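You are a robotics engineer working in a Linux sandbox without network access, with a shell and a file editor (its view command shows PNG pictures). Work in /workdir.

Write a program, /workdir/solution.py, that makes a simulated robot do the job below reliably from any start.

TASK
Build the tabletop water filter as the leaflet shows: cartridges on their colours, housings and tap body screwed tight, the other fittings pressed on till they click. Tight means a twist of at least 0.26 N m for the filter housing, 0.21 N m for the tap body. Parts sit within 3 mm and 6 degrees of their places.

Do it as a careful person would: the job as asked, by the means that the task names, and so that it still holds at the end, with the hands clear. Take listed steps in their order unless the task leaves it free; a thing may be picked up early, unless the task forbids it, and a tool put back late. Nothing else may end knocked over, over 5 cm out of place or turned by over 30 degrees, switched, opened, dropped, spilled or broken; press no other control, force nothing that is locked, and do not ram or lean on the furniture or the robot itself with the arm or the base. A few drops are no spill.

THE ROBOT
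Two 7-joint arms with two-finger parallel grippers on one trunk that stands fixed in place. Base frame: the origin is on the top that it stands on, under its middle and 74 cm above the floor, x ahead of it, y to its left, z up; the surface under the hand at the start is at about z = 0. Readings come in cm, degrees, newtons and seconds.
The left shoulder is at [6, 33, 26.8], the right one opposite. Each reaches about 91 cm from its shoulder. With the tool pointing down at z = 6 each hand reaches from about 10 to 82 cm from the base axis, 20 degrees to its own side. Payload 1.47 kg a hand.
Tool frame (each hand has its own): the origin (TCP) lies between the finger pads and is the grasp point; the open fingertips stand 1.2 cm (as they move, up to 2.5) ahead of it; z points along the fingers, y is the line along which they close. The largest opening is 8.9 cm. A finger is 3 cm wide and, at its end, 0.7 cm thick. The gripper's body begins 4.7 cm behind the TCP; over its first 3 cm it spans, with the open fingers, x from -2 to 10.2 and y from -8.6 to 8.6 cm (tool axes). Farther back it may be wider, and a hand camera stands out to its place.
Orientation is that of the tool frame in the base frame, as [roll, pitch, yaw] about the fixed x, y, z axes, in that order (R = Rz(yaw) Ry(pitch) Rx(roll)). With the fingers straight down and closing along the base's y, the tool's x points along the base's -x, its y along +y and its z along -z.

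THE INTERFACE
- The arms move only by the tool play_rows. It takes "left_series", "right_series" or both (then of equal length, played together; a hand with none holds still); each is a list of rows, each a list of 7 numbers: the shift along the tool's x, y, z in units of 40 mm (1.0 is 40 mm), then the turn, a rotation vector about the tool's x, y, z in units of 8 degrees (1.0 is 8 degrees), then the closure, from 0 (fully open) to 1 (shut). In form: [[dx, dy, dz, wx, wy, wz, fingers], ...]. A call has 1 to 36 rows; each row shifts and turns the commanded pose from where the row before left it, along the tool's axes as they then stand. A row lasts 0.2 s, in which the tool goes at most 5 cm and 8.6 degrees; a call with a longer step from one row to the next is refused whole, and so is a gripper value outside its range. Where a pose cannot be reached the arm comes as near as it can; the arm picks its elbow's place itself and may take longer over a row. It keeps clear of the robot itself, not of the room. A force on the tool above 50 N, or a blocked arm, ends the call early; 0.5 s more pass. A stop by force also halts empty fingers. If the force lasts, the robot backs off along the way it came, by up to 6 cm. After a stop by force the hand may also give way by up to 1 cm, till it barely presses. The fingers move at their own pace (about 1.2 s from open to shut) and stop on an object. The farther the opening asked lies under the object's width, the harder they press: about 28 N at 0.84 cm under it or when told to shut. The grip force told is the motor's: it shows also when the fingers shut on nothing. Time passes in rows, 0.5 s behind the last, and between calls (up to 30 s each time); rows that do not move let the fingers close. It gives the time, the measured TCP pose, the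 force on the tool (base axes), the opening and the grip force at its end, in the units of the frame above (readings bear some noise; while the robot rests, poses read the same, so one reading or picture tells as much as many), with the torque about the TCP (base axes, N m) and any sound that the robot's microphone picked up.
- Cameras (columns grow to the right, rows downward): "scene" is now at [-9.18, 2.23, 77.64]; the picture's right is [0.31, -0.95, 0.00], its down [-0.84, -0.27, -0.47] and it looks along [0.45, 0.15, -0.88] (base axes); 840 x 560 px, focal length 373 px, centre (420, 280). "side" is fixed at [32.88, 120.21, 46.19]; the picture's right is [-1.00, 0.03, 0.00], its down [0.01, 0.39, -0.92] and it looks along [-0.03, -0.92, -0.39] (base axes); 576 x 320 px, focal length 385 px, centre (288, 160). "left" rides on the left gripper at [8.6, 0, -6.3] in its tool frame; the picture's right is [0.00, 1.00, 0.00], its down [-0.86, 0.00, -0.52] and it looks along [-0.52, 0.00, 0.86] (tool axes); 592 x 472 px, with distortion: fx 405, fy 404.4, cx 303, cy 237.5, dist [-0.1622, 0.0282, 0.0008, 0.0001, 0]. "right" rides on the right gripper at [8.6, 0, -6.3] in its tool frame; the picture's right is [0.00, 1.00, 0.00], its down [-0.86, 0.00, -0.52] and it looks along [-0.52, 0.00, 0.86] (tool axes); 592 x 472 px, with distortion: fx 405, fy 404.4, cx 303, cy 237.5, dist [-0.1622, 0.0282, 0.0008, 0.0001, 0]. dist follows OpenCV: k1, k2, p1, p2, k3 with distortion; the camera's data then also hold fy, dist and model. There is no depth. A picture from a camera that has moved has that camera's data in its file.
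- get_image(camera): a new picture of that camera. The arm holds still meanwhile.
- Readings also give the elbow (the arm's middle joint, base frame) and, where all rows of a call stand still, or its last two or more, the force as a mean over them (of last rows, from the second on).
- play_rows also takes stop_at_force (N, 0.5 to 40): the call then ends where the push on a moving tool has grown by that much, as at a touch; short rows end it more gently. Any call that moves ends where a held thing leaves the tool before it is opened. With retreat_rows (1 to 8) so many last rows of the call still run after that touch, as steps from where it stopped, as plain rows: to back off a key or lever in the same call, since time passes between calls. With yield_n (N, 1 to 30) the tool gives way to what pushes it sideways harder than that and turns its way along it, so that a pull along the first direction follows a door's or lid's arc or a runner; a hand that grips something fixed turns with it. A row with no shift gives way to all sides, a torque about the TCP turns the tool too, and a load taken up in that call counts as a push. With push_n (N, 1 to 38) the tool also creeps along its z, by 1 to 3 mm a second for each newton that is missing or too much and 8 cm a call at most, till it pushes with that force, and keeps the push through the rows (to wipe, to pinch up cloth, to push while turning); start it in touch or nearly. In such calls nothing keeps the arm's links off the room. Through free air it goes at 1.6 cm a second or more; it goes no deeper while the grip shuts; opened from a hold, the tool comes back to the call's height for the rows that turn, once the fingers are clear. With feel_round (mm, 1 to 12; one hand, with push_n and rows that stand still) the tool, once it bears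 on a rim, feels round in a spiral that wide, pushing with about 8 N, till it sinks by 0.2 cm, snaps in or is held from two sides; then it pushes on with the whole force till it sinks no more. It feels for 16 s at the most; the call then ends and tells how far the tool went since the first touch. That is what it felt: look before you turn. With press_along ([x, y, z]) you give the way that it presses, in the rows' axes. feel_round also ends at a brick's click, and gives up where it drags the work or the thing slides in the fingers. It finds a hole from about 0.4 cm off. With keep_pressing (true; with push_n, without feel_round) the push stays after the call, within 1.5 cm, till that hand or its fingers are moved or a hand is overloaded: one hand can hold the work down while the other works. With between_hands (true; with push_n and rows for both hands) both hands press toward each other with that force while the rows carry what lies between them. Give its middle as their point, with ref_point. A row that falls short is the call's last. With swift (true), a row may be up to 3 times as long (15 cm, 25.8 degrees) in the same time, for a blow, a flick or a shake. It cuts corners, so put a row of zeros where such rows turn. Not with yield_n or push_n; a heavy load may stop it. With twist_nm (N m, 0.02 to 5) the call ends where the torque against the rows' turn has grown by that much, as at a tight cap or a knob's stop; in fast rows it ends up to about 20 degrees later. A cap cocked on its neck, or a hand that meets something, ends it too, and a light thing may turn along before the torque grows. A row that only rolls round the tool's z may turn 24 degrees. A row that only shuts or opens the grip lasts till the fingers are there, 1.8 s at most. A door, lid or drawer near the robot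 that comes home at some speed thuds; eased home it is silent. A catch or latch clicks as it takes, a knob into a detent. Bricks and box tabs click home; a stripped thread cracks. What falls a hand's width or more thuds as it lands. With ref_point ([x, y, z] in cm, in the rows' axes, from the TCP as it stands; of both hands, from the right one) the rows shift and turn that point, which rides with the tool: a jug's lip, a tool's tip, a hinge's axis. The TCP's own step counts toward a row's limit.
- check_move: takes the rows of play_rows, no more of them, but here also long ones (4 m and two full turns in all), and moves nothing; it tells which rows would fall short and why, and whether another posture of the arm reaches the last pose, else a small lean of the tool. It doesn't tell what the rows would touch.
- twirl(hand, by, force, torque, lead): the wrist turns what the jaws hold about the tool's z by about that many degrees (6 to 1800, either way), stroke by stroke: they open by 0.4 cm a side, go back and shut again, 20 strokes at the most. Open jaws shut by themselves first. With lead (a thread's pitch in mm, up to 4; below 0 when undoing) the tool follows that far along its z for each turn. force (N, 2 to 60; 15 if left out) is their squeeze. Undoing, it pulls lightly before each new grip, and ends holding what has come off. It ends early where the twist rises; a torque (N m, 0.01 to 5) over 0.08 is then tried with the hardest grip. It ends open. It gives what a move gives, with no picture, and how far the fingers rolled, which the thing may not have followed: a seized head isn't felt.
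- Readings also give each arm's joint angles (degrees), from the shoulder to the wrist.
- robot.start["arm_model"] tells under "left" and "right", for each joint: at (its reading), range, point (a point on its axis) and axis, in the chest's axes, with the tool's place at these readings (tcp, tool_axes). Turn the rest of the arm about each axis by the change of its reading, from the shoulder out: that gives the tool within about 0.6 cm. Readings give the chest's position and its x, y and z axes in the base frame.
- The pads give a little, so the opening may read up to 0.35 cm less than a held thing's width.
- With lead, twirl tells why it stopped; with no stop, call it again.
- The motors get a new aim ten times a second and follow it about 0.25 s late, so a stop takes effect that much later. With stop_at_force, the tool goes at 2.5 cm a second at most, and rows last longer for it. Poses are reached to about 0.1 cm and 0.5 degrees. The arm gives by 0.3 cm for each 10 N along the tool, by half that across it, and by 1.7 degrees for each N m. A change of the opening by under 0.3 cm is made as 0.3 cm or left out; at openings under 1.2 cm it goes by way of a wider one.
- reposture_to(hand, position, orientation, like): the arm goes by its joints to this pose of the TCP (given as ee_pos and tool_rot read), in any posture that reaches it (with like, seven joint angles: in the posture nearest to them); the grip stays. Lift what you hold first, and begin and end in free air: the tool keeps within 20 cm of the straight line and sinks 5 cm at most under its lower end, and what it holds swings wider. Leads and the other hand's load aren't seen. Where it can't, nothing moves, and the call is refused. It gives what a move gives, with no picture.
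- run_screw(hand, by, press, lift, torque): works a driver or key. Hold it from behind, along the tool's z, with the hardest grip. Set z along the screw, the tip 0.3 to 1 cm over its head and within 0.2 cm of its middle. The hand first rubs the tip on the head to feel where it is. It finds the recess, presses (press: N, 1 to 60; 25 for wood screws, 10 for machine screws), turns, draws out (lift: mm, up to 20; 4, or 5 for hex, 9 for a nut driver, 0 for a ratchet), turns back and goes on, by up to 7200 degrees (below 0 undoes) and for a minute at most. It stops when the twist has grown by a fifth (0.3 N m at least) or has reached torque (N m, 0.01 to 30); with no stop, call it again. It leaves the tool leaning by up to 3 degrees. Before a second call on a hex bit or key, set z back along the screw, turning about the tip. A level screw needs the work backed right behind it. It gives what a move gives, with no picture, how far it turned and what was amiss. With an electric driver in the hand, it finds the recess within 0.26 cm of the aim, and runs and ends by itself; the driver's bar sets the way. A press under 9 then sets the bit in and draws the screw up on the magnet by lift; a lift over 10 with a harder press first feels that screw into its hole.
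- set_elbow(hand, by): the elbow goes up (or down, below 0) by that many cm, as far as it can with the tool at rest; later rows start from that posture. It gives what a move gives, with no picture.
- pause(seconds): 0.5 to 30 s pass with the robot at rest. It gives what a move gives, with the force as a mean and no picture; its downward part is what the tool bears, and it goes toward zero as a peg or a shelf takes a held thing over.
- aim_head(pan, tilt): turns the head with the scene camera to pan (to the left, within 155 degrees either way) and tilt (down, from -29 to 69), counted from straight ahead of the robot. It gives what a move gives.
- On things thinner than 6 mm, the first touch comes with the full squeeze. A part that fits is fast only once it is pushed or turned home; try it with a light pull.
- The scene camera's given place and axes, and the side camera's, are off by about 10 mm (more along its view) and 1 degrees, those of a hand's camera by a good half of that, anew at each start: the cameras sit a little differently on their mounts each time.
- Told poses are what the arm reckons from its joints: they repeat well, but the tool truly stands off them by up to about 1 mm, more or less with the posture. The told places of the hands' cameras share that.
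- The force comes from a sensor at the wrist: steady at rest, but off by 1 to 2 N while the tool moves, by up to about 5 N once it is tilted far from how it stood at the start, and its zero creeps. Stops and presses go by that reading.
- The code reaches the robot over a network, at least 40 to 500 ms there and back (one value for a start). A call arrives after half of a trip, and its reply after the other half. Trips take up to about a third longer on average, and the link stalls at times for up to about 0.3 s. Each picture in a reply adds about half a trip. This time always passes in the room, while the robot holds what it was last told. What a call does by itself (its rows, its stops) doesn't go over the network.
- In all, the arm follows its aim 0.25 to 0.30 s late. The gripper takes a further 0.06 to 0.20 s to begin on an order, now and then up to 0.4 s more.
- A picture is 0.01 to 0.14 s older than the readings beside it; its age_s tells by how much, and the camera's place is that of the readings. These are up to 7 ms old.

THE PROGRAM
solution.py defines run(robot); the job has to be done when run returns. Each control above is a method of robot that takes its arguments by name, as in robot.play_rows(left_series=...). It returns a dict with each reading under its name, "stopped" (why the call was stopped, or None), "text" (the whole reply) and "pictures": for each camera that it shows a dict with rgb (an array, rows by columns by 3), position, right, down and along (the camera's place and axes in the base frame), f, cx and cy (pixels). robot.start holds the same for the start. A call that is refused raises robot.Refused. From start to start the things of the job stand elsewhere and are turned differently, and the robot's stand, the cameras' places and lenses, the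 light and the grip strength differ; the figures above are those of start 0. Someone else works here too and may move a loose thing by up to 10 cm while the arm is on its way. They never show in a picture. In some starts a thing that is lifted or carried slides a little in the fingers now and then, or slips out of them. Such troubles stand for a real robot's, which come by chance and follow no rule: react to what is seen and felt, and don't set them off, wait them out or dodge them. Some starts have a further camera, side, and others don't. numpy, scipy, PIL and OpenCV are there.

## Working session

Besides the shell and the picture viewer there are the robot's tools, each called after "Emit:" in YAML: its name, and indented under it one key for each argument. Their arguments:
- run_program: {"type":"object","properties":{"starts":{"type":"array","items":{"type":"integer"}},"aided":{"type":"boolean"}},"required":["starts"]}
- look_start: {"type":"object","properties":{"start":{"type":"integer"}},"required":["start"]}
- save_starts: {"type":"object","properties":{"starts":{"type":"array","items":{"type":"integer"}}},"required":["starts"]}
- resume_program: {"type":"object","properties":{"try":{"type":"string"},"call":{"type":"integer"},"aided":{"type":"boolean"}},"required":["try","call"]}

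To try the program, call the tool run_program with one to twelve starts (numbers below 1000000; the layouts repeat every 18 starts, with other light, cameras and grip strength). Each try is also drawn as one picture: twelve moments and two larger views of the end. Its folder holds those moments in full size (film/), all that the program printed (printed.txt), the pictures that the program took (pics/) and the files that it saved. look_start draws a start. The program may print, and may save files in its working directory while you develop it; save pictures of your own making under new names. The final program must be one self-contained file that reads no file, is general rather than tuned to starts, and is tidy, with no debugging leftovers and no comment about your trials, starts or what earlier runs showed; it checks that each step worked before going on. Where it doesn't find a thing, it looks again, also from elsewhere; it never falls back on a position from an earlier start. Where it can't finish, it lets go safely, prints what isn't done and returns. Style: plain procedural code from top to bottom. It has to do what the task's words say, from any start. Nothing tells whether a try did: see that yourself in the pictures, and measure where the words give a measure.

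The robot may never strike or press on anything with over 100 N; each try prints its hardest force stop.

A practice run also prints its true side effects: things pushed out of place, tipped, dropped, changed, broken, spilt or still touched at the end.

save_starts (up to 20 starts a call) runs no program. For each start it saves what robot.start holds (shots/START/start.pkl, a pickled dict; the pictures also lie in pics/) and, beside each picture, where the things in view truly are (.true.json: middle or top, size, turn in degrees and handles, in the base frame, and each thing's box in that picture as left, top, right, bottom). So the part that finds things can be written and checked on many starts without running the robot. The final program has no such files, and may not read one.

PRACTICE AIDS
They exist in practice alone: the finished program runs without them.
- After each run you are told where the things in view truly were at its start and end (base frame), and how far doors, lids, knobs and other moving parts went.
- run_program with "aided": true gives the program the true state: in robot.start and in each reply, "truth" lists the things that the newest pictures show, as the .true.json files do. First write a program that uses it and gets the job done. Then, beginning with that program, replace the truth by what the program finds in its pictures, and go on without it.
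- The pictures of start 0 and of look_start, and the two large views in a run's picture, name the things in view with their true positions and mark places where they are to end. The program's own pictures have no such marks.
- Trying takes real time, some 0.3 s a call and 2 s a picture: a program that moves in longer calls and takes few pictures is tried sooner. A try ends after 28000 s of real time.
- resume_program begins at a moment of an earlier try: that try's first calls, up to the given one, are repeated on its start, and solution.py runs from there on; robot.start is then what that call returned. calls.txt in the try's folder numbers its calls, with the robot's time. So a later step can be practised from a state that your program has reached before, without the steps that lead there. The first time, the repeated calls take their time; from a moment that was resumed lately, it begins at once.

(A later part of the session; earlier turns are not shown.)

```bash
cd /workdir && cat src/50_see.py src/60_find.py
```

```text
# ---------------------------------------------------------------- seeing

WIDTH, HEIGHT = 720, 560  # of a picture without its distortion
MOUNT = np.array([[0, -0.8558, -0.5173, 8.62], [1, 0, 0, 0], [0, -0.5173, 0.8558, -6.35], [0, 0, 0, 1]])

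COLOURS = {  # hue, saturation, its spread along and across, brightness, its spread as a logarithm
    "red": (1, 0.62, 0.16, 0.06, 0.50, 0.6), "orange": (24, 0.80, 0.10, 0.05, 0.58, 0.6),
    "yellow": (43, 0.78, 0.14, 0.06, 0.52, 0.7), "green": (141, 0.54, 0.14, 0.07, 0.35, 0.8),
    "blue": (220, 0.65, 0.14, 0.06, 0.42, 0.8), "pink": (-21, 0.44, 0.09, 0.05, 0.52, 0.6),
    "wood": (31, 0.46, 0.10, 0.04, 0.48, 0.5), "tray": (214, 0.14, 0.045, 0.035, 0.32, 0.4),
    "black": (20, 0.05, 0.14, 0.10, 0.12, 0.55), "grey": (20, 0.01, 0.06, 0.04, 0.33, 0.35),
    "white": (30, 0.04, 0.08, 0.05, 0.74, 0.28)}
CONTRAST = {"black": -1, "hole": -1, "finger": -1, "white": 1, "rim": 1}  # darker or lighter than what is beside it


def colour_shares(pixels):
    """For pixels (..., 3), the chance of each of COLOURS (..., 11)."""
    red, green, blue = np.moveaxis(np.asarray(pixels, np.float32), -1, 0)[..., None]
    value = np.maximum(np.maximum(red, green), blue) + 3
    a, b = (red - (green + blue) / 2) / value, (green - blue) * 0.866 / value
    stretch = (value - 3 - np.minimum(np.minimum(red, green), blue)) / value / (np.hypot(a, b) + 1e-6)
    a, b = a * stretch, b * stretch
    hue, saturation, along, across, light, spread = np.array(list(COLOURS.values()), np.float32).T
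    cos, sin = np.cos(np.radians(hue)), np.sin(np.radians(hue))
    miss = (((a * cos + b * sin - saturation) / along) ** 2 + ((b * cos - a * sin) / across) ** 2
            + ((np.log(value / 255) - np.log(light)) / spread) ** 2)
    chance = (1 + miss / 8) ** -4
    return chance / (chance.sum(axis=-1, keepdims=True) + 0.02)


def make_view(hand, picture):
    lens = np.array([[picture["f"], 0, picture["cx"]], [0, picture["fy"], picture["cy"]], [0, 0, 1]])
    pinhole = np.array([[picture["f"], 0, WIDTH / 2], [0, picture["f"], HEIGHT / 2], [0, 0, 1]])
    x, y = cv2.initUndistortRectifyMap(lens, np.array(picture["dist"]), None, pinhole, (WIDTH, HEIGHT), cv2.CV_32FC1)
    rows, columns = picture["rgb"].shape[:2]
    image = cv2.GaussianBlur(cv2.remap(picture["rgb"], x, y, cv2.INTER_CUBIC, borderMode=cv2.BORDER_REPLICATE), (0, 0), 0.6)
    eye = shift(*picture["position"])
    eye[:3, :3] = Rotation.from_matrix(np.array([picture["right"], picture["down"], picture["along"]]).T).as_matrix()
    return {"hand": hand, "told": eye @ inverse(MOUNT), "read": read_pose(hand), "opening": opening(hand),
            "focal": picture["f"], "image": image, "filled": (x > 3) & (x < columns - 4) & (y > 3) & (y < rows - 4)}


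def look(hand):
    view = make_view(hand, S["robot"].get_image(camera=hand)["pictures"][hand])
    S["views"] = S["views"][-19:] + [view]
    S["fine"][hand] = tool_of(view)
    return view


def tool_of(view):
    """The tool's pose at a picture: the camera's told place is finer than the reading, but has a steady bias."""
    bias = S[view["hand"]]["bias"]
    pose = bias @ view["told"]
    pose[:3, 3] = view["told"][:3, 3] + bias[:3, 3]
    return pose


def camera(view):
    return tool_of(view) @ S[view["hand"]]["mount"]


def before(view, pose):
    """The pose in the camera's own frame."""
    return inverse(camera(view)) @ pose


def project(view, seen, points):
    """The pixels of a thing's points, given the thing's pose in the camera's frame."""
    points = carry(seen, points)
    return points[..., :2] / np.maximum(points[..., 2:], 0.5) * view["focal"] + (WIDTH / 2, HEIGHT / 2)


def on_level(view, pixels, height):
    """Where the pixels' rays meet a level plane."""
    eye = camera(view)
    rays = np.c_[(pixels - (WIDTH / 2, HEIGHT / 2)) / view["focal"], np.ones(len(pixels))] @ eye[:3, :3].T
    return eye[:3, 3] + rays * ((height - eye[2, 3]) / np.minimum(rays[:, 2:], -1e-3))


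def pick(image, pixels):
    spots = np.round(pixels).astype(int)
    return image[np.clip(spots[..., 1], 0, image.shape[0] - 1), np.clip(spots[..., 0], 0, image.shape[1] - 1)]


def middle(form, pose):
    return carry(pose, form["middle"])


def in_sight(view, form, pose):
    seen = before(view, pose)
    depth = middle(form, seen)[2]
    off = np.abs(project(view, seen, form["middle"]) - (WIDTH / 2, HEIGHT / 2)) - (WIDTH / 2, HEIGHT / 2)
    return depth > 2 and off.max() < form["radius"] * view["focal"] / depth


def paint(mask, view, form, seen, value):
    pixels = np.clip(project(view, seen, form["points"]), -3000, 3000).astype(np.int32)
    for first, last in form["spans"]:
        cv2.fillConvexPoly(mask, cv2.convexHull(pixels[first:last]), value)


def open_part(view, hiders=(), fingers=True):
    """The pixels that show neither the fingers nor any of the hiders (shape, pose)."""
    hidden = np.zeros((HEIGHT, WIDTH), np.uint8)
    if fingers:
        paint(hidden, view, finger_shape(view["opening"]), inverse(S[view["hand"]]["mount"]), 1)
        hidden = cv2.dilate(hidden, np.ones((S[view["hand"]]["finger margin"],) * 2, np.uint8))
    for form, pose in hiders:
        if in_sight(view, form, pose):
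            paint(hidden, view, form, before(view, pose), 1)
    return view["filled"] & (cv2.dilate(hidden, np.ones((5, 5), np.uint8)) == 0)


def outline(view, form, seen, most=300):
    """Points on a shape's visible edges, their outward normals in the picture and the colours inside of them."""
    pixels = np.clip(project(view, seen, form["points"]), -3000, 3000).astype(np.float32)
    eye, start, run = inverse(seen)[:3, 3], form["cores"][:, 0], form["cores"][:, 1] - form["cores"][:, 0]
    part = np.clip(((eye - start) * run).sum(axis=1) / ((run ** 2).sum(axis=1) + 1e-9), 0.002, 0.998)
    distance = np.linalg.norm(start + part[:, None] * run - eye, axis=1)
    labels, sides = np.zeros((HEIGHT, WIDTH), np.uint8), []
    for k in np.argsort(-distance):
        first, last = form["spans"][k]
        hull = cv2.convexHull(pixels[first:last], returnPoints=False).ravel() + first
        cv2.fillConvexPoly(labels, (pixels[hull] * 16).astype(np.int32), int(k + 1), shift=4)
        sides.append((hull, np.append(hull[1:], hull[0]), np.full(len(hull), k)))
    tail, head, solid = np.hstack(sides)
    step = pixels[head] - pixels[tail]
    length = np.linalg.norm(step, axis=1) + 1e-6
    total = np.cumsum(length)
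    along = np.arange(0, total[-1], max(1.5, total[-1] / 12 / most))
    side = np.searchsorted(total, along)
    part = (1 - (total[side] - along) / length[side])[:, None]
    normals = step[side, ::-1] * (1, -1) / length[side, None]
    spots, solid = pixels[tail[side]] + part * step[side], solid[side]
    colours = np.array([""] + form["colours"])
    inner, outer = pick(labels, spots - 1.4 * normals), pick(labels, spots + 1.8 * normals)
    keep = np.flatnonzero((inner == solid + 1) & (colours[inner] != colours[outer]) & (colours[inner] != "deck")
                          & (np.r_[np.inf, distance][outer] > distance[solid]) & pick(view["filled"], spots))
    keep = keep[np.linspace(0, len(keep) - 1, min(most, len(keep))).astype(int)]
    points = form["points"][tail[side]] * (1 - part) + form["points"][head[side]] * part
    return points[keep], normals[keep], colours[inner[keep]]


def edges(view, spots, normals, colours, reach):
    """Along each normal: where edges lie and how well each suits the colour inside of it."""
    steps = np.arange(-reach - 2, reach + 2.5)
    lines = (spots[:, None] + steps[:, None] * normals[:, None]).astype(np.float32)
    beside = (normals[:, None, ::-1] * (0.8, -0.8)).astype(np.float32)
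    samples = sum(cv2.remap(view["image"], lines + k * beside, None, cv2.INTER_LINEAR).astype(np.float32)
                  for k in (-1, 1)) * (0.5 / S[view["hand"]]["white"])
    slope = np.linalg.norm(samples[:, 2:] - samples[:, :-2], axis=2)
    left, peak, right = slope[:, :-2], slope[:, 1:-1], slope[:, 2:]
    offsets = steps[2:-2] + np.clip(0.5 * (left - right) / np.minimum(left - 2 * peak + right, -1e-6), -0.5, 0.5)
    light = samples.mean(axis=2)
    sharp = (peak / (light[:, 2:-2] + 30) / 0.16) ** 2
    contrast = np.array([CONTRAST.get(colour, 0) for colour in colours])[:, None]
    suits = np.where(contrast * (light[:, :-4] - light[:, 4:]) < 0, 0.1, 1.0)
    for k, colour in enumerate(list(COLOURS)[:6]):
        rows = colours == colour
        if rows.any():
            share = colour_shares(samples[rows])[..., k]
            suits[rows] = np.clip(0.25 + 2 * (share[:, :-4] - share[:, 4:]), 0.1, 1)
    return offsets, ((peak >= left) & (peak > right)) * suits * sharp / (1 + sharp)


def align(items, slack, reaches):
    """Finds the changes that lay shapes on the pictures' edges.

    An item is (view, mask, shape, a function from the changes to the shape's pose in the camera's frame).
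    Returns the changes, their spread, and for each item how many points were seen and how many lie on an edge.
    """
    change, stiffness = np.zeros(len(slack)), np.diag(np.asarray(slack, float) ** -2)
    spread, tally = np.array(slack, float), np.zeros((len(items), 2))
    for reach in reaches:
        found = []
        for k, (view, mask, form, seen) in enumerate(items):
            points, normals, colours = outline(view, form, seen(change), 500 if form["radius"] > 10 else 250)
            spots = project(view, seen(change), points)
            keep = pick(mask, spots)
            if keep.sum() > 5:
                points, normals, spots = points[keep], normals[keep], spots[keep]
                moves = [((project(view, seen(change + 1e-3 * step), points) - spots) * normals).sum(axis=1) / 1e-3
                         for step in np.eye(len(slack))]
                found.append((np.array(moves).T, *edges(view, spots, normals, colours[keep], reach), np.full(len(spots), k)))
        if not found:
            break
        moves, offsets, strengths, owner = (np.concatenate(column) for column in zip(*found))
        step = np.zeros(len(slack))
        for blur in np.geomspace(reach * 0.6, max(0.7, reach * 0.2), 7):
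            pull = strengths * np.exp(-0.5 * ((offsets - (moves @ step)[:, None]) / blur) ** 2)
            total = pull.sum(axis=1)
            weighted = moves.T * (total / (total + 0.2) / blur ** 2 / 8)
            aim = (pull * offsets).sum(axis=1) / (total + 1e-9)
            step = np.linalg.solve(weighted @ moves + stiffness, weighted @ aim - stiffness @ change)
        change = change + step
        spread = np.sqrt(np.diag(np.linalg.inv(weighted @ moves + stiffness)))
        support = (strengths * np.exp(-0.5 * (offsets - (moves @ step)[:, None]) ** 2 / 1.2 ** 2)).max(axis=1)
        tally = np.array([np.bincount(owner, weights, len(items)) for weights in (None, support)]).T
    return change, spread, tally


def refine(sights, form, pose, axes, slack, reaches=(8, 4, 2)):
    """Fits one thing to the (view, mask) sights; slack is its freedom along and about the given axes.

    Returns the pose, the share of its outline that lies on edges, and the spread of the result.
    """
    def changed(change):
        return nudged(axes, change) @ inverse(axes) @ pose

    items = [(view, mask, form, lambda change, back=inverse(camera(view)): back @ changed(change)) for view, mask in sights]
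    change, spread, tally = align(items, slack, reaches)
    return changed(change), tally[:, 1].sum() / (tally[:, 0].sum() + 15), spread


def calibrate(hand, views, base):
    """Finds how the camera sits on the hand, and its colour cast, from pictures of the fingers and of the base."""
    def mount(change):
        return nudged(np.eye(4), change[:6] + start) @ MOUNT

    S[hand]["bias"] = nudged(np.eye(4), np.median(
        [np.r_[view["read"][:3, 3] - view["told"][:3, 3], turn_vector(view["read"] @ inverse(view["told"]))]
         for view in views], axis=0))
    fingers = [(view, view["filled"], finger_shape(view["opening"]), lambda change: inverse(mount(change)))
               for view in views[-4:]]
    bases = [(view, open_part(view), SHAPES["base"],
              lambda change, pose=tool_of(view): inverse(pose @ mount(change)) @ nudged(base, change[6:]))
             for view in views if in_sight(view, SHAPES["base"], base)]
    plain = {**views[-1], "image": np.max([view["image"] for view in views], axis=0)}  # the fingers alone stay dark
    guesses = []
    for offset in product((-0.6, 0, 0.6), (-0.6, 0, 0.6), (-1, 0, 1)):
        start = np.r_[MOUNT[:3, :3] @ offset, 0, 0, 0]
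        change, _, tally = align([(plain, *fingers[-1][1:])], [1] * 3 + [0.01] * 3, (30, 15, 8, 4))
        guesses.append((tally[0, 1] / (tally[0, 0] + 15), start + change))
    start = max(guesses, key=lambda guess: guess[0])[1]
    change = align(bases + fingers, [0.3, 0.3, 0.3, 1, 1, 0.01, 0.8, 0.8, 0.05, 0.05, 0.05, 3], (22, 14, 10, 8, 6))[0]
    start, base = start + change[:6], nudged(base, change[6:])
    change, _, tally = align(bases + fingers, [0.3, 0.3, 0.3, 1, 1, 0.6, 0.3, 0.3, 0.05, 0.05, 0.05, 1], (6, 4, 4, 2, 2))
    S[hand]["mount"], S[hand]["finger margin"], base = mount(change), 9, nudged(base, change[6:])
    deck = np.array([(x, -2.0, TOP) for x in range(-15, 5)])
    pixels = np.vstack([pick(view["image"], project(view, before(view, base), deck)) for view in views[-3:]]) + 1.0
    S[hand]["white"] = np.median(pixels / pixels[:, 1:2], axis=0).astype(np.float32)
    return base, tally[:len(bases), 1].sum() / (tally[:len(bases), 0].sum() + 15)

# ---------------------------------------------------------------- finding things

def resting(kind, tilt, spin=0):
    """A thing's rest on the ground, spun about its own axis and then tipped over toward +x."""
    pose = turn((0, 1, 0), tilt) @ turn(UP, spin)
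    return shift(*-middle(SHAPES[kind], pose)[:2], -lowest(kind, pose)) @ pose


def lowest(kind, pose):
    return carry(pose, SHAPES[kind]["points"])[:, 2].min()


STANDING, LYING, ELBOW_LYING = [(0, 0)], [(90, 0)], [(90, 6), (90, 174)]
LOOKS = {  # a telling colour, where on the thing it is, the size of that patch, and the rests as tilt and spin
    "base": ("green", (*SOCKETS["green"], TOP), 1.2, STANDING),
    "housing": ("blue", (0, 0, 9), 1.5, STANDING + LYING),
    "green cartridge": ("green", (0, 0, 8.6), 1.0, STANDING + LYING),
    "yellow cartridge": ("yellow", (0, 0, 8.6), 1.0, STANDING + LYING),
    "mineral cartridge": ("pink", (0, 0, 7.4), 0.8, STANDING + LYING),
    "ring": ("red", (0, 0, 0.2), 2.1, STANDING),
    "red elbow": ("red", (0, 0, 2), 0.7, STANDING + ELBOW_LYING),
    "orange elbow": ("orange", (0, 0, 2), 0.7, STANDING + ELBOW_LYING),
    "flow knob": ("blue", (0, 0, 1.8), 0.8, STANDING),
    "gauge": ("white", (0, 0, 3.4), 1.0, STANDING),
    "drip grid": ("black", (0, 0, 1.2), 1.5, STANDING),
    "black cartridge": ("black", (0, 0, 7), 1.2, STANDING + LYING),
    "tap washer": ("black", (0, 0, 0.5), 1.0, STANDING),
    "tap body": ("yellow", (0, 0, 5.7), 0.4, STANDING + LYING),
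    "drip well": ("grey", (0, 0, 1.0), 2.0, STANDING),
    "spout": ("black", (6.7, 0, 5.6), 0.5, [(93, 91), (93, -91)]),
}
FALLEN = {  # the same for further rests that a fall may leave
    "housing": ("blue", (0, 0, 0.7), 1.5, [(180, 0)]),
    "mineral cartridge": ("pink", (0, 0, 1), 0.8, [(180, 0)]),
    "flow knob": ("blue", (0, 0, 1.1), 0.8, LYING + [(180, 0)]),
    "gauge": ("yellow", (0, 0, 0.8), 0.5, LYING + [(58, 0), (180, 0)]),
}
GROUNDS = {"ring": 1.0, "tap washer": 1.0, "base": 0.0}  # first guesses of the height at which things rest
FLAT = {"base", "ring tray", "peg tray"}  # other things stand on these
ROUND = {"housing", "green cartridge", "yellow cartridge", "black cartridge", "mineral cartridge", "ring",
         "flow knob", "gauge", "tap washer", "tap body"}


def upright(pose):
    return pose[2, 2] > 0.9


def share_map(view, colour):
    """The chance of a colour all over the picture, at half its size."""
    if "shares" not in view:
        small = cv2.resize(view["image"], (WIDTH // 2, HEIGHT // 2), interpolation=cv2.INTER_AREA)
        small = np.minimum(small / S[view["hand"]]["white"], 255).astype(int) // 4
        codes, where = np.unique(small @ (4096, 64, 1), return_inverse=True)
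        table = colour_shares(np.stack([codes // 4096, codes // 64 % 64, codes % 64], axis=1) * 4 + 2)
        view["shares"] = (table * 255).astype(np.uint8), where.reshape(small.shape[:2]).astype(np.uint16)
    table, where = view["shares"]
    return table[where, list(COLOURS).index(colour)] / np.float32(255)


def hiders(view, kind, pose, things):
    """Those of the things that are nearer to the camera than this one."""
    eye = camera(view)[:3, 3]
    distance = np.linalg.norm(middle(SHAPES[kind], pose) - eye)
    return [(SHAPES[thing["kind"]], thing["pose"]) for thing in things if thing["kind"] not in FLAT
            and (kind in FLAT or np.linalg.norm(middle(SHAPES[thing["kind"]], thing["pose"]) - eye) < distance)]


def edge_maps(view, low, high):
    """For a window of the picture: the strength of its edges in eight directions."""
    window = view["image"][low[1]:high[1], low[0]:high[0]].astype(np.float32)
    dx, dy = (cv2.Sobel(window, -1, *order, scale=0.25) for order in ((1, 0), (0, 1)))
    xx, xy, yy = ((a * b).sum(axis=2) for a, b in ((dx, dx), (dx, dy), (dy, dy)))
    sharp = (xx + yy) / ((window.mean(axis=2) + 30) * 0.16) ** 2
    strength = sharp / (1 + sharp)
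    return np.array([cv2.dilate(strength * ((c * c * xx + 2 * c * s * xy + s * s * yy) / (xx + yy + 1e-3)) ** 6, None)
                     for c, s, _ in map(heading, np.arange(8) * 22.5)], np.float32)


def slide(view, mask, form, poses, reach):
    """Slides each pose's outline over the picture by up to reach pixels; returns the best score and pose of each."""
    outlines = []
    for pose in poses:
        points, normals, colours = outline(view, form, before(view, pose), 110)
        outlines.append((project(view, before(view, pose), points), normals, colours))
    every = np.vstack([spots for spots, _, _ in outlines])
    if len(every) < 20:
        return []
    low, high = (every.min(axis=0) - reach - 6).astype(int), (every.max(axis=0) + reach + 7).astype(int)
    inner_low, inner_high = np.maximum(low, 0), np.minimum(high, (WIDTH, HEIGHT))
    window = np.s_[inner_low[1]:inner_high[1], inner_low[0]:inner_high[0]]
    border = [(inner_low[k] - low[k], high[k] - inner_high[k]) for k in (1, 0)]
    strengths = np.pad(edge_maps(view, inner_low, inner_high) * mask[window], [(0, 0)] + border)
    shown = np.pad(mask[window], border).ravel()
    names = [colour for colour in set(form["colours"]) if colour in COLOURS]
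    shares = np.array([np.pad(cv2.resize(share_map(view, colour), (WIDTH, HEIGHT))[window], border) for colour in names]
                      + [np.full(strengths.shape[1:], 0.4, np.float32)]).ravel()
    stride, size, wide = max(2, int(reach / 14)), shown.size, strengths.shape[2]
    moves = np.stack(np.meshgrid(*[np.arange(-int(reach), int(reach) + 1, stride)] * 2), axis=-1).reshape(-1, 2)
    results = []
    for pose, (spots, normals, colours) in zip(poses, outlines):
        on, inside = ((np.round(spots - low - k * normals).astype(int) @ (1, wide))[:, None] + moves @ (1, wide) for k in (0, 2))
        direction = np.round(np.arctan2(normals[:, 1], normals[:, 0]) * 8 / np.pi).astype(int) % 8
        layer = np.array([names.index(colour) if colour in names else len(names) for colour in colours], int)
        suits = np.minimum(0.15 + 1.5 * shares[inside + size * layer[:, None]], 1)
        scores = (strengths.ravel()[on + size * direction[:, None]] * suits).sum(axis=0) / (
            0.7 * shown[on].sum(axis=0) + 0.3 * len(spots) + 5)
        centre = middle(form, pose)
        pixel = project(view, before(view, pose), form["middle"]) + moves[scores.argmax()]
        results.append((scores.max(), shift(*(on_level(view, pixel[None], centre[2])[0] - centre)) @ pose))
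    return results


def settle(kind, pose, views, others, reaches=(6, 3, 2), rise=0.5, lean=0.3):
    """Fits a resting thing to all views that show it; returns its pose, the fit's quality and its spread."""
    form = SHAPES[kind]
    sights = [(view, open_part(view, hiders(view, kind, pose, others))) for view in views if in_sight(view, form, pose)]
    return refine(sights, form, pose, shift(*middle(form, pose)), [1, 1, rise, lean, lean, 10], reaches)


def best_variant(kind, pose, views, others, reaches=(6, 3, 2), rise=0.5, lean=0.3):
    """Fits a thing, also in those poses that are easily mistaken for this one; returns the best quality and pose."""
    variants, centre = [pose], shift(*middle(SHAPES[kind], pose))
    if kind == "drip grid" or kind in ROUND and not upright(pose):
        variants.append(centre @ turn(UP, 180) @ inverse(centre) @ pose)
    if kind.endswith("elbow") and not upright(pose):
        variants += [pose @ turn(UP, roll) for roll in (-25, 25)]
    if kind == "drip grid":
        variants += [variant @ shift(slot, 0, 0) for variant in variants for slot in (-0.67, 0.67)]
    fits = [settle(kind, variant, views, others, reaches, rise, lean) for variant in variants]
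    pose, quality, _ = max(fits, key=lambda fit: fit[1])
    return quality, pose


def patches(colour, size, view, mask):
    """Where the picture shows patches of a colour of about that size: (strength, pixel) pairs."""
    blur = size * view["focal"] / 2 / (camera(view)[2, 3] * 1.1)
    share = cv2.GaussianBlur(share_map(view, colour) * mask[::2, ::2], (0, 0), blur)
    span = 2 * int(blur) + 3
    rows, columns = np.nonzero((share >= cv2.dilate(share, np.ones((span, span), np.uint8))) & (share > 0.025))
    return [(share[row, column], np.array([column, row]) * 2.0) for row, column in zip(rows, columns)]


def search(kind, looks, views, others, count=1, deck=False):
    """Looks for things of a kind that are not among the others, with deck also on the base: (quality, pose) pairs."""
    form, (colour, key, size, rests) = SHAPES[kind], looks
    known = [(SHAPES["marks" if deck and thing["kind"] == "base" else thing["kind"]], thing["pose"])
             for thing in others if thing["kind"] not in TRAYS]
    leads = []
    for view in views:
        for strength, pixel in patches(colour, size, view, open_part(view, known)):
            if any(on_ground(S["table"], on_level(view, pixel[None], height)[0]) for height in (1, key[2])):
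                leads.append((strength / (1 + np.linalg.norm(pixel - (WIDTH / 2, HEIGHT / 2)) / 600), view, pixel))
    found = []
    for _, view, pixel in sorted(leads, key=lambda lead: -lead[0])[:14 * count * (1 + deck)]:
        sure = [{"kind": kind, "pose": pose} for quality, pose in found if quality > 0.55]
        if len(sure) >= count:
            break
        if not pick(open_part(view, [(form, thing["pose"]) for thing in sure], False), pixel):
            continue
        results = []
        for (tilt, spin), ground in product(rests, [GROUNDS.get(kind, 0.25), DECK][:1 + deck]):
            step = 360 if kind in ROUND and tilt % 180 == 0 else 6 if kind == "base" else 12
            poses = [placed(0, 0, ground, yaw) @ resting(kind, tilt, spin) for yaw in range(0, 360, step)]
            spot = on_level(view, pixel[None], carry(poses[0], np.array(key))[2])[0]
            if ground < DECK or DECK in supports(kind, spot):
                poses = [shift(*(spot - carry(pose, np.array(key)))) @ pose for pose in poses]
                reach = (1.2 + 1.2 * size) * view["focal"] / np.linalg.norm(spot - camera(view)[:3, 3])
                mask = open_part(view, hiders(view, kind, poses[0], others + sure))
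                results += sorted(slide(view, mask, form, poses, reach), key=lambda result: -result[0])[:2]
        for score, pose in sorted(results, key=lambda result: -result[0])[:3]:
            if score > 0.22:
                pose = settle(kind, pose, [view], others + sure, (5, 3), 0.01)[0]
                quality, pose = best_variant(kind, pose, views, others + sure, lean=6 if deck else 0.3)
                if on_ground(S["table"], middle(form, pose)):
                    found.append((quality, pose))
        found = best_apart(form, found)
    return found[:count]


def best_apart(form, found):
    """The finds from best to worst, without those that overlap a better one."""
    kept = []
    for quality, pose in sorted(found, key=lambda find: -find[0]):
        if all(np.linalg.norm(middle(form, pose) - middle(form, other)) > 4.5 for _, other in kept):
            kept.append((quality, pose))
    return kept
```

```bash
cd /workdir && cat src/65_room.py src/70_plan.py
```

```text
# ---------------------------------------------------------------- the room

GROUND = np.stack([*np.meshgrid(*(MAP_CORNER[k] + CELL * (np.arange(0, MAP_SHAPE[k], 2) + 1) for k in (0, 1)), indexing="ij"),
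                   np.zeros((MAP_SHAPE[0] // 2, MAP_SHAPE[1] // 2))], axis=-1)  # the table's plane, every half cm
TRAYS = ("ring tray", "peg tray")
FEET = ((0, 0), (6, 33), (6, -33))


def ground_share(views, colour):
    """For each spot of GROUND: the chance that one of the views shows this colour there."""
    share = np.zeros(GROUND.shape[:2], np.float32)
    for view in views:
        seen = before(view, np.eye(4))
        pixels = project(view, seen, GROUND)
        shown = pick(open_part(view), pixels) & (carry(seen, GROUND)[..., 2] > 5)
        share = np.maximum(share, shown * pick(share_map(view, colour), pixels / 2))
    return share


def best_match(values, inside, around, allowed):
    """The spot of GROUND, and its score, where values are high within one pattern and low within the other."""
    score = cv2.filter2D(values, -1, (inside / inside.sum() - around / around.sum()).astype(np.float32))
    score[~allowed] = -1
    return score.max(), GROUND[np.unravel_index(score.argmax(), score.shape)]


def learn_room(views, base):
    """Finds the table, the leaflet and the trays."""
    wood, grey = ground_share(views, "wood"), ground_share(views, "tray")
    x, y = GROUND[..., 0], GROUND[..., 1]
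    _, labels, stats, _ = cv2.connectedComponentsWithStats(
        cv2.morphologyEx((wood > 0.7).astype(np.uint8), cv2.MORPH_OPEN, np.ones((5, 5), np.uint8)))
    top = labels == 1 + stats[1:, cv2.CC_STAT_AREA].argmax()
    rows, columns = np.flatnonzero(top.sum(axis=1) > 100), np.flatnonzero(top.sum(axis=0) > 40)
    near, far, right, left = x[rows[0], 0], x[rows[-1], 0], y[0, columns[0]], y[0, columns[-1]]
    table = (x > near) & (x < far) & (y > right) & (y < left)

    u, v = np.meshgrid(np.arange(-25, 25.1, 0.5), np.arange(-25, 25.1, 0.5), indexing="ij")
    foot = (u > 0) & (u < 16) & (np.abs(v) < 21)
    _, (front, centre, _) = best_match(1 - wood, foot, (u > -2) & (u < 16) & (np.abs(v) < 23) & ~foot, table & (x > 40))
    leaflet = (x > front - 0.3) & (np.abs(y - centre) < 21.4)
    heights = np.where(leaflet, np.clip(0.6 + 1.45 * (x - front), 0, 29), 0)
    heights[(y > left + 10) | (y < right - 10)] = 15
    heights[x > max(far, front + 19) + 2] = 200
    feet = np.min([np.hypot(x - a, y - b) for a, b in FEET], axis=0) < 6.5
    heights[feet] = 1.5
    S["furniture"] = cv2.resize(heights.astype(np.float32), MAP_SHAPE[::-1], interpolation=cv2.INTER_NEAREST)
    S["table"], S["bare"] = table & ~leaflet & ~feet, top & table

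    for kind, side in zip(TRAYS, (1, -1)):
        finds = []
        for yaw in range(-20, 21, 4):
            (cos, sin, _), allowed = heading(yaw), table & (side * (y - base[1, 3]) > 15)
            size = np.maximum(np.abs(cos * u + sin * v), np.abs(cos * v - sin * u))
            score, spot = best_match(grey - wood, size < 12.6, (size > 12.7) & (size < 14.5), allowed)
            finds.append((score, placed(*spot, yaw - 90)))
        pose = settle(kind, max(finds, key=lambda find: find[0])[1], views, [], (12, 8, 4, 2), 0.01, 0.01)[0]
        S["things"].append({"kind": kind, "pose": pose})


def on_ground(mask, point):
    row, column = cells(point)
    return mask[row // 2, column // 2]


def stamp(heights, form, pose):
    """Raises the height map to hold a thing."""
    points = carry(pose, form["points"])
    spots = ((points[:, 1::-1] - MAP_CORNER[::-1]) / CELL - 0.5)
    low = np.clip(spots.min(axis=0).astype(int) - 1, 0, None)
    window = heights[low[1]:int(spots[:, 1].max()) + 3, low[0]:int(spots[:, 0].max()) + 3]
    layers = []
    for first, last in form["spans"]:
        z = points[first:last, 2]
        levels = np.linspace(z.min(), z.max(), 2 if upright(pose) else 9)
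        layers += [(top, spots[first:last][z >= bottom] - low) for bottom, top in zip(levels, levels[1:])]
    patch = np.zeros(window.shape, np.float32)
    for top, corners in sorted(layers, key=lambda layer: layer[0]):
        cv2.fillConvexPoly(patch, cv2.convexHull(np.round(corners * 16).astype(np.int32)), float(top), shift=4)
    np.maximum(window, patch, out=window)


def height_map(things):
    heights = S["furniture"].copy()
    for thing in things:
        stamp(heights, SHAPES[thing["kind"]], thing["pose"])
    return heights


def map_room(things):
    """The height map of the room with these things in it, as it is and with wider and wider margins."""
    heights = height_map(things)
    wide = widened(heights, 2)
    return {"exact": heights, "tight": widened(heights, 0.25), "near": widened(heights, 0.5),
            "roomy": widened(heights, 1.0), "wide": wide, "widest": widened(wide, 3)}


def others_than(thing):
    return [other for other in S["things"] if other is not thing]


def supports(kind, point):
    """The heights at which a thing may rest above a point."""
    heights = [0.0]
    for thing in S["things"]:
        x, y, _ = np.abs(carry(inverse(thing["pose"]), point))
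        if thing["kind"] in TRAYS and max(x, y) < 12.6:
            heights = [0.5, 1.2] if kind in ("ring", "tap washer") else [0.5]
        if thing["kind"] == "base" and x < 16.5 and y < 7.5:
            return [DECK]
    return heights


def at_rest(kind, pose):
    """A fitted pose made level, and set down on what is under it, where it is nearly so."""
    centre = middle(SHAPES[kind], pose)
    if abs(pose[2, 2]) > np.cos(np.radians(4)):
        level = turn(UP, bearing(pose[:3, 0])) @ turn((1, 0, 0), 0 if upright(pose) else 180)
    elif abs(pose[2, 2]) < 0.07 and kind in ROUND:
        level = turn(UP, bearing(pose[:3, 2])) @ turn((0, 1, 0), 90)
    else:
        level = pose
    pose = shift(*(centre - middle(SHAPES[kind], level))) @ level
    sink = min((lowest(kind, pose) - height for height in supports(kind, centre)), key=abs)
    return raised(pose, -sink) if abs(sink) < 0.45 else pose

# ---------------------------------------------------------------- planning a move
# A way is a dict: hand, width of the hold, gap a side and slant on the way in, grasp (the tool's pose in the thing's
# frame), goal (the thing's pose where it is let go) and final (whether that is its place in the filter).

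ALL_ROUND = range(0, 360, 10)
CARTRIDGE = [((0,), (0, 0), 3.8, (6.4, 7.4), (5.5, 7.0, 4.0))]
ELBOW = [((90, 270), (0, 0), 1.8, (1.0, 1.8), (1.5, 2.0)), ((0, 180), (0, -0.5), 2.8, (1.0,), (1.9, 2.3))]
HOLDS = {  # yaws of the tool, middle and width of the hold, heights of the fingertips from above and from the side
    "ring": [((0, 180), (0, 2.4), 0.8, (0.1,), ())],
    "yellow cartridge": CARTRIDGE, "black cartridge": CARTRIDGE, "green cartridge": CARTRIDGE,
    "housing": [((0,), (0, 0), 5.6, (7.0, 8.0), (6.0, 7.5, 4.5))],
    "drip well": [((0, 180), (0, 0), 5.6, (0.7,), ()), ((90, 270), (0, 0), 6.6, (0.7,), ())],
    "tap washer": [((0,), (0, 0), 3.8, (0.1,), ())],
    "mineral cartridge": [((0,), (0, 0), 3.2, (5.2, 6.2), (4.5, 6.0, 3.0))],
    "drip grid": [(range(0, 360, 15), (2.1, 0), 1.3, (1.5,), ())],
    "tap body": [((0,), (0, 0), 2.8, (2.9, 3.5), (2.5, 3.3))],
    "flow knob": [((0,), (0, 0), 2.8, (0.6, 1.1), (1.0,))],
    "gauge": [((0,), (0, 0), 4.0, (1.7, 2.2), (2.5, 2.0))],
    "orange elbow": ELBOW, "red elbow": ELBOW,
    "spout": [((0, 180), (0.7, 0), 1.2, (6.0,), ()), ((90, 270), (0, 0), 1.2, (), (4.0, 5.0))],
}
SCREWED = {"housing": 0.26, "tap body": 0.21}  # the least twist, in N m
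DROPPED = {"ring": 1.7, "tap washer": 0.65}  # how far above its place the fingertips have to stay
ENTRY = {"ring": 0, "yellow cartridge": 2.35, "black cartridge": 2.35, "green cartridge": 2.35, "housing": 0.9,
         "drip well": 0.5, "tap washer": 1.0, "drip grid": 1.45, "tap body": 0.95, "mineral cartridge": 1.3, "flow knob": 1.3,
         "gauge": 1.3, "orange elbow": 1.3, "red elbow": 1.3, "spout": 1.3}  # how far above its seat a thing may meet it
FROM_ABOVE, FROM_ASIDE = (0, 15, -15, 30, -30), (45, -45, 60, -60, 70, -70, 35, -35)  # tilts of the tool off a thing's axis
FROM_BELOW = (90, -90, 110, -110, 135, -135)
EMPTY = dict.fromkeys(("tight", "near", "roomy"), np.zeros(MAP_SHAPE, np.float32))


def grasps(kind, tilts):
    """The ways to hold a thing with the tool tilted off its axis; a lowered camera sees less well."""
    found = []
    for yaws, centre, width, tips, sides in HOLDS[kind]:
        for tilt in tilts:
            sin, cos = abs(np.sin(np.radians(tilt))), abs(np.cos(np.radians(tilt)))
            if abs(tilt) <= 30:
                places = [(rank + max(tilt / 5, -tilt / 2.5), 0.75 * (tilt != 0), tip + 1.5 * sin) for rank, tip in enumerate(tips)]
            else:
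                dips = (0.6, 0.45) if kind not in ROUND else (min(width / 2 - 0.35, 2.0), 0.8)
                places = [(rank + 3 * shallow, dip - 1.5 * cos, height)
                          for rank, height in enumerate(sides) for shallow, dip in enumerate(dips)]
            for cost, past, height in places:
                pose = pointing_down((np.sign(tilt) * past, 0, height), 0, tilt) @ shift(0, 0, -fingertip(width))
                found += [{"cost": cost, "width": width, "tips": height, "grasp": placed(*centre, 0, yaw) @ pose} for yaw in yaws]
    return found


def end_grasps(kind):
    """The ways to hold a short thing that lies on its side between its two ends."""
    length = SHAPES[kind]["points"][:, 2].max()
    across = shift(0, 0, length / 2) @ turn((1, 0, 0), 90)
    return [{"cost": 3 * aside ** 2 + 10 * (0.55 - dip) ** 2 - 1.5, "width": length,
             "grasp": turn(UP, spin) @ across @ turn(UP, flip) @ shift(aside, 0, dip - fingertip(length))}
            for spin, flip in product((0,) if kind in ROUND else ALL_ROUND, (0, 180))
            for dip, aside in product((0.55, 0.2, -0.1), (0, 0.5, -0.5, 1, -1, 1.3, -1.3)) if length < 7]


def askew_grasps(kind):
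    """The ways to hold an elbow with the edges of the pads, which may then be turned a little off its nose."""
    return [{"cost": 0, "width": 1.8, "tips": tip,
             "grasp": turn(UP, 90 + angle) @ pointing_down((1.05, 0, tip), flip) @ shift(0, 0, -fingertip(1.8))}
            for angle, flip, tip in product((20, -20), (0, 180), (1.0, 1.8)) if kind.endswith("elbow")]


def touches(kind):
    """The ways to set the shut fingertips on a point of a thing."""
    return [{"cost": abs(tilt) / 2, "width": 0,
             "grasp": pointing_down((0, 0, 0), yaw, tilt) @ shift(1.5 * np.sign(tilt), 0, -fingertip(0))}
            for tilt in FROM_ABOVE for yaw in ((0,) if kind in ROUND else ALL_ROUND)]


def spins(kind):
    return ALL_ROUND if kind in ROUND else (0,)


def crowding(pose, width, gap, room, own):
    """A cost for how close the gripper comes to things as it opens by gap a side; None where it would touch one."""
    if lean(pose) > 76 or abs(pose[2, 1]) > 0.55:
        return None
    fingers, rest = (carry(pose, np.vstack(pair)) for pair in zip(gripper_points(width), gripper_points(width + 2 * gap)))
    if headroom(room["tight"], fingers) < 0.07 or min(headroom(room["near"], rest), headroom(own, rest)) < 0.3:
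        return None
    return 2.0 * sum((headroom(room["near"], fingers) < 0, headroom(room["roomy"], fingers) < 0,
                      headroom(room["roomy"], rest) < 1))


def own_map(kind, pose):
    heights = np.zeros(MAP_SHAPE, np.float32)
    stamp(heights, SHAPES[kind], pose)
    return widened(heights, 0.5)


def parked_robot(hand):
    """Balls round the mast and the other arm at its park."""
    return np.vstack([MAST, standing_balls(OTHER[hand], S[OTHER[hand]]["parked"])])


def reaches(hand, pose, width, room):
    """Whether the arm can hold the tool at the pose, clear of the robot and the room."""
    return is_clear(hand, posture(hand, pose), hand_points(width), parked_robot(hand), room)


def strain(hand, pose):
    """A cost for the wrist being very far from the shoulder or very near, for leaning, and for a wound-up roll."""
    *_, lean_x, lean_y, yaw = polar(hand, pose)
    reach = np.linalg.norm((pose[:3, 3] - 24 * pose[:3, 2] - S[hand]["points"][1])[:2])
    return (max(reach - 62, 0) / 3 + max(27 - reach, 0) / 1.5 + reach / 40
            + (yaw / 110) ** 2 + max(lean_y, 0) / 25 + abs(lean_x) / 30 + lean(pose) ** 2 / 1200)


def way_in(way, at, room, own):
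    """The slant along which the hand can come to its grip: from straight above, or else along the tool; or None."""
    hand, width, gap = way["hand"], way["width"], way["gap"]
    if not reaches(hand, at, width + 2 * gap, room):
        return None
    for slant in (UP, at[:3, 2] / at[2, 2])[:1 + (14 < lean(at) < 56)]:
        if (all(reaches(hand, raised(at, up, slant), width + 2 * gap, room) for up in (5, 2.5))
                and all(crowding(raised(at, up, slant), width, gap, room, own) is not None for up in (0.7, 1.5, 2.5, 4))):
            return slant
    return None


def ways_to_take(kind, pose, holds, room, banned, own=None):
    """The ways in which a hand can take a thing with one of the holds, spun where it is round; the best first."""
    if time.process_time() > S["deadline"]:
        return
    own, ways, tried = own_map(kind, pose) if own is None else own, [], list(banned)
    for hold in holds:
        for spin in spins(kind):
            grasp = turn(UP, spin) @ hold["grasp"]
            at = pose @ grasp
            for rank, gap in enumerate((0.8, 0.5, 0.3)):
                cost = crowding(at, hold["width"], gap, room, own)
                if cost is not None:
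                    cost += hold["cost"] + 2 * rank + 8 * abs(at[2, 1])
                    ways += [{**hold, "hand": hand, "gap": gap, "spin": spin, "grasp": grasp,
                              "cost": cost + strain(hand, at) + 1.5 * (hand != S["busy"])}
                             for hand in ([hold["hand"]] if "hand" in hold else HANDS)]
                    break
    for way in sorted(ways, key=lambda way: way["cost"]):
        at = pose @ way["grasp"]
        if any(hand == way["hand"] and np.linalg.norm(at[:3, 3] - other[:3, 3]) < 1.2
               and np.linalg.norm(turn_vector(inverse(at) @ other)) < 22 for hand, other in tried):
            continue
        way["slant"] = way_in(way, at, room, own)
        if way["slant"] is not None:
            tried.append((way["hand"], at))
            yield way


def release_pose(kind, goal, way):
    """Where a thing is let go: above the goal if the fingertips need that to stay clear."""
    tips = carry(goal @ way["grasp"], gripper_points(way["width"])[0])[:, 2].min()
    floor = lowest(kind, goal) + (DROPPED.get(kind, 0.12) if way["final"] else 0.12)
    return raised(goal, max(floor - tips, 0))


def ways_to_put(kind, goal, way, yaws, room):
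    """The way, with each of the goal's yaws in which its hand can leave the thing there; the best first."""
    own, options = own_map(kind, goal), []
    stroke = 30 if way["final"] and kind in SCREWED else 0
    for yaw in yaws:
        pose = placed(*goal[:3, 3], yaw) @ shift(*-goal[:3, 3]) @ goal
        release = release_pose(kind, pose, way)
        costs = [crowding(release @ turn(UP, part) @ way["grasp"], way["width"], 0.3, room, own)
                 for part in range(-stroke, stroke + 1, 10)]
        if None not in costs:
            options.append((np.mean(costs) + strain(way["hand"], release @ way["grasp"]), yaw, pose, release))
    for cost, _, pose, release in sorted(options, key=lambda option: option[:2]):
        if all(reaches(way["hand"], release @ turn(UP, part) @ way["grasp"], way["width"], room) for part in {-stroke, stroke}):
            yield {**way, "goal": pose, "cost": way["cost"] + cost}


def endings(kind, pose, goal, room):
    """The holds, each with its hand, with which a thing can be put in its place. A lying spout cannot be stood up."""
    ends, tilts = [], (0,) if kind in SCREWED else FROM_ASIDE if kind == "spout" and not upright(pose) else FROM_ABOVE
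    for holds in (grasps(kind, tilts), askew_grasps(kind)):
        for hold, hand in product(holds, HANDS):
            ways = islice(ways_to_put(kind, goal, {**hold, "hand": hand, "final": True}, spins(kind), room), 4)
            ends += islice((way for way in ways if brings(kind, park_pose(hand), S[hand]["parked"], way, room)), 1)
        if ends:
            break
    return ends


def free_spots(radius, hands, near, room):
    """Places with that much room on the bare table or in a tray, which the hands reach well; the best first."""
    heights = room["exact"][::2, ::2]
    on_table, in_tray = (cv2.distanceTransform(level.astype(np.uint8), cv2.DIST_L2, 5)[::3, ::3] / 2
                         for level in (S["bare"] & (heights < 0.1), S["table"] & (np.abs(heights - 0.5) < 0.05)))
    free, spots = on_table + in_tray, GROUND[::3, ::3] + (in_tray > 0)[..., None] * 0.5 * UP
    cost = (np.linalg.norm(spots - near, axis=2) / 15 + np.maximum(radius + 6 - free, 0)
            + np.maximum(np.abs(spots[..., 0] - 32) - 14, 0) / 2)
    for hand in HANDS:
        distance = np.linalg.norm((spots - S[hand]["points"][1])[..., :2], axis=2)
        cost += (1 if hand in hands else 0.2) * (np.maximum(distance - 56, 0) ** 2 / 25 + np.maximum(28 - distance, 0) / 2)
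    cost[free < radius + 1.5] = np.inf
    while cost.min() < 30:
        spot = spots[np.unravel_index(cost.argmin(), cost.shape)]
        above = [(hand, pointing_down(spot + 10 * UP, bearing(spot - S[hand]["points"][1]))) for hand in set(hands)]
        good = all(reaches(hand, pose, 4, room) for hand, pose in above)
        cost[np.linalg.norm(spots - spot, axis=2) < (8 if good else 4)] = np.inf
        if good:
            yield spot


def ways_aside(kind, rest, way, taker, near, room):
    """The way, with goals at free spots where the thing rests in the given pose for the taker's hand."""
    radius = np.linalg.norm(carry(rest, SHAPES[kind]["points"])[:, :2], axis=1).max()
    for spot in islice(free_spots(radius, (way["hand"], taker), near, room), 5):
        yield from islice(ways_to_put(kind, shift(*spot) @ rest, {**way, "final": False}, range(0, 360, 40), room), 4)


def hover_pose(kind, pose, way):
    """The tool's pose for a close look at a thing before it is gripped: with the fingertips clear above it."""
    top = carry(pose, SHAPES[kind]["points"])[:, 2].max()
    tips = carry(pose @ way["grasp"], gripper_points(way["width"])[0])[:, 2].min()
    return raised(pose @ way["grasp"], max(top + 1.5 - tips, 3.5), way["slant"])


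def hover_height(kind, way):
    """How far above its goal a thing is held for a look at both."""
    return 2.5 if not way["final"] else 11 if kind == "housing" else ENTRY[kind] + 2.2


def brings(kind, start, angles, way, room):
    """Whether the arm finds a way from the start, with the thing in its hand, to the hover over the goal."""
    load = hand_points(way["width"], carry(inverse(way["grasp"]), SHAPES[kind]["points"][::3]))
    end = raised(release_pose(kind, way["goal"], way) @ way["grasp"], hover_height(kind, way))
    return route(way["hand"], start, angles, end, load, room, parked_robot(way["hand"])) is not None


def has_route(kind, pose, way, room):
    """Whether the arm finds a way from its park to the thing, and with the thing to the goal."""
    hand, at, points = way["hand"], pose @ way["grasp"], hand_points(way["width"] + 2 * way["gap"])
    there = route(hand, park_pose(hand), S[hand]["parked"], hover_pose(kind, pose, way), points, room, parked_robot(hand))
    return there and brings(kind, at, solve(hand, there[-1], at, 12), way, room)


def standing_grasps(kind, tilts):
    """The holds with which a thing can be stood on the table."""
    return [{**hold, "cost": hold["cost"] + lean(hold["grasp"]) ** 2 / 1200} for hold in grasps(kind, tilts)
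            if crowding(shift(20, 0, 0.1) @ hold["grasp"], hold["width"], 0.3, EMPTY, EMPTY["near"]) is not None]


def next_move(kind, pose, ends, room, banned, depth):
    """A move after which depth more take the thing to its place with one of the endings; or None."""
    if depth == 0:
        ways = ({**way, "goal": way["goal"] @ turn(UP, -way["spin"])}
                for way in islice(ways_to_take(kind, pose, ends if upright(pose) or kind == "spout" else [], room, banned), 8))
        return next((way for way in ways if has_route(kind, pose, way, room)), None)
    choices, near = [], (middle(SHAPES[kind], pose) + ends[0]["goal"][:3, 3]) / 2 * (1, 1, 0)
    sides = [rest for rest in (LYING if kind in ROUND else LOOKS[kind][3]) if rest[0]]
    if sides and not upright(pose) and (depth > 1 or kind == "spout"):
        choices.append(([resting(kind, *side) @ turn(UP, spin) for side in sides for spin in spins(kind)],
                        grasps(kind, FROM_ASIDE + FROM_BELOW) + end_grasps(kind)))
    if kind != "spout":
        choices.append(([np.eye(4)], standing_grasps(kind, FROM_ABOVE if upright(pose) else FROM_ASIDE)))
    for rests, holds in choices:
        for way in islice(ways_to_take(kind, pose, holds, room, banned), 8):
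            taker = min(ends, key=lambda end: end["cost"] - 2 * (end["hand"] == way["hand"]))["hand"]
            moves = ways_aside(kind, min(rests, key=lambda rest: lean(rest @ way["grasp"])), way, taker, near, room)
            for move in islice((move for move in moves if next_move(kind, move["goal"], ends, room, [], depth - 1)), 2):
                if has_route(kind, pose, move, room):
                    return move
    return None


def plan(thing, goal, banned):
    """The next move of a thing: to its place if a hand can do that, or else to a free spot to be gripped anew."""
    kind, room = thing["kind"], map_room(others_than(thing))
    ends = {}
    for margin, depth, around in product(MARGINS[:3], range(3), PARKS):
        choose_park(around)
        S["margin"], S["deadline"] = margin, time.process_time() + 10 + 15 * depth
        if (margin, around) not in ends:
            ends[margin, around] = endings(kind, thing["pose"], goal, room)
        way = ends[margin, around] and next_move(kind, thing["pose"], ends[margin, around], room, banned, depth)
        if way:
            return way
    raise Trouble("no hand finds a way to move it")
```

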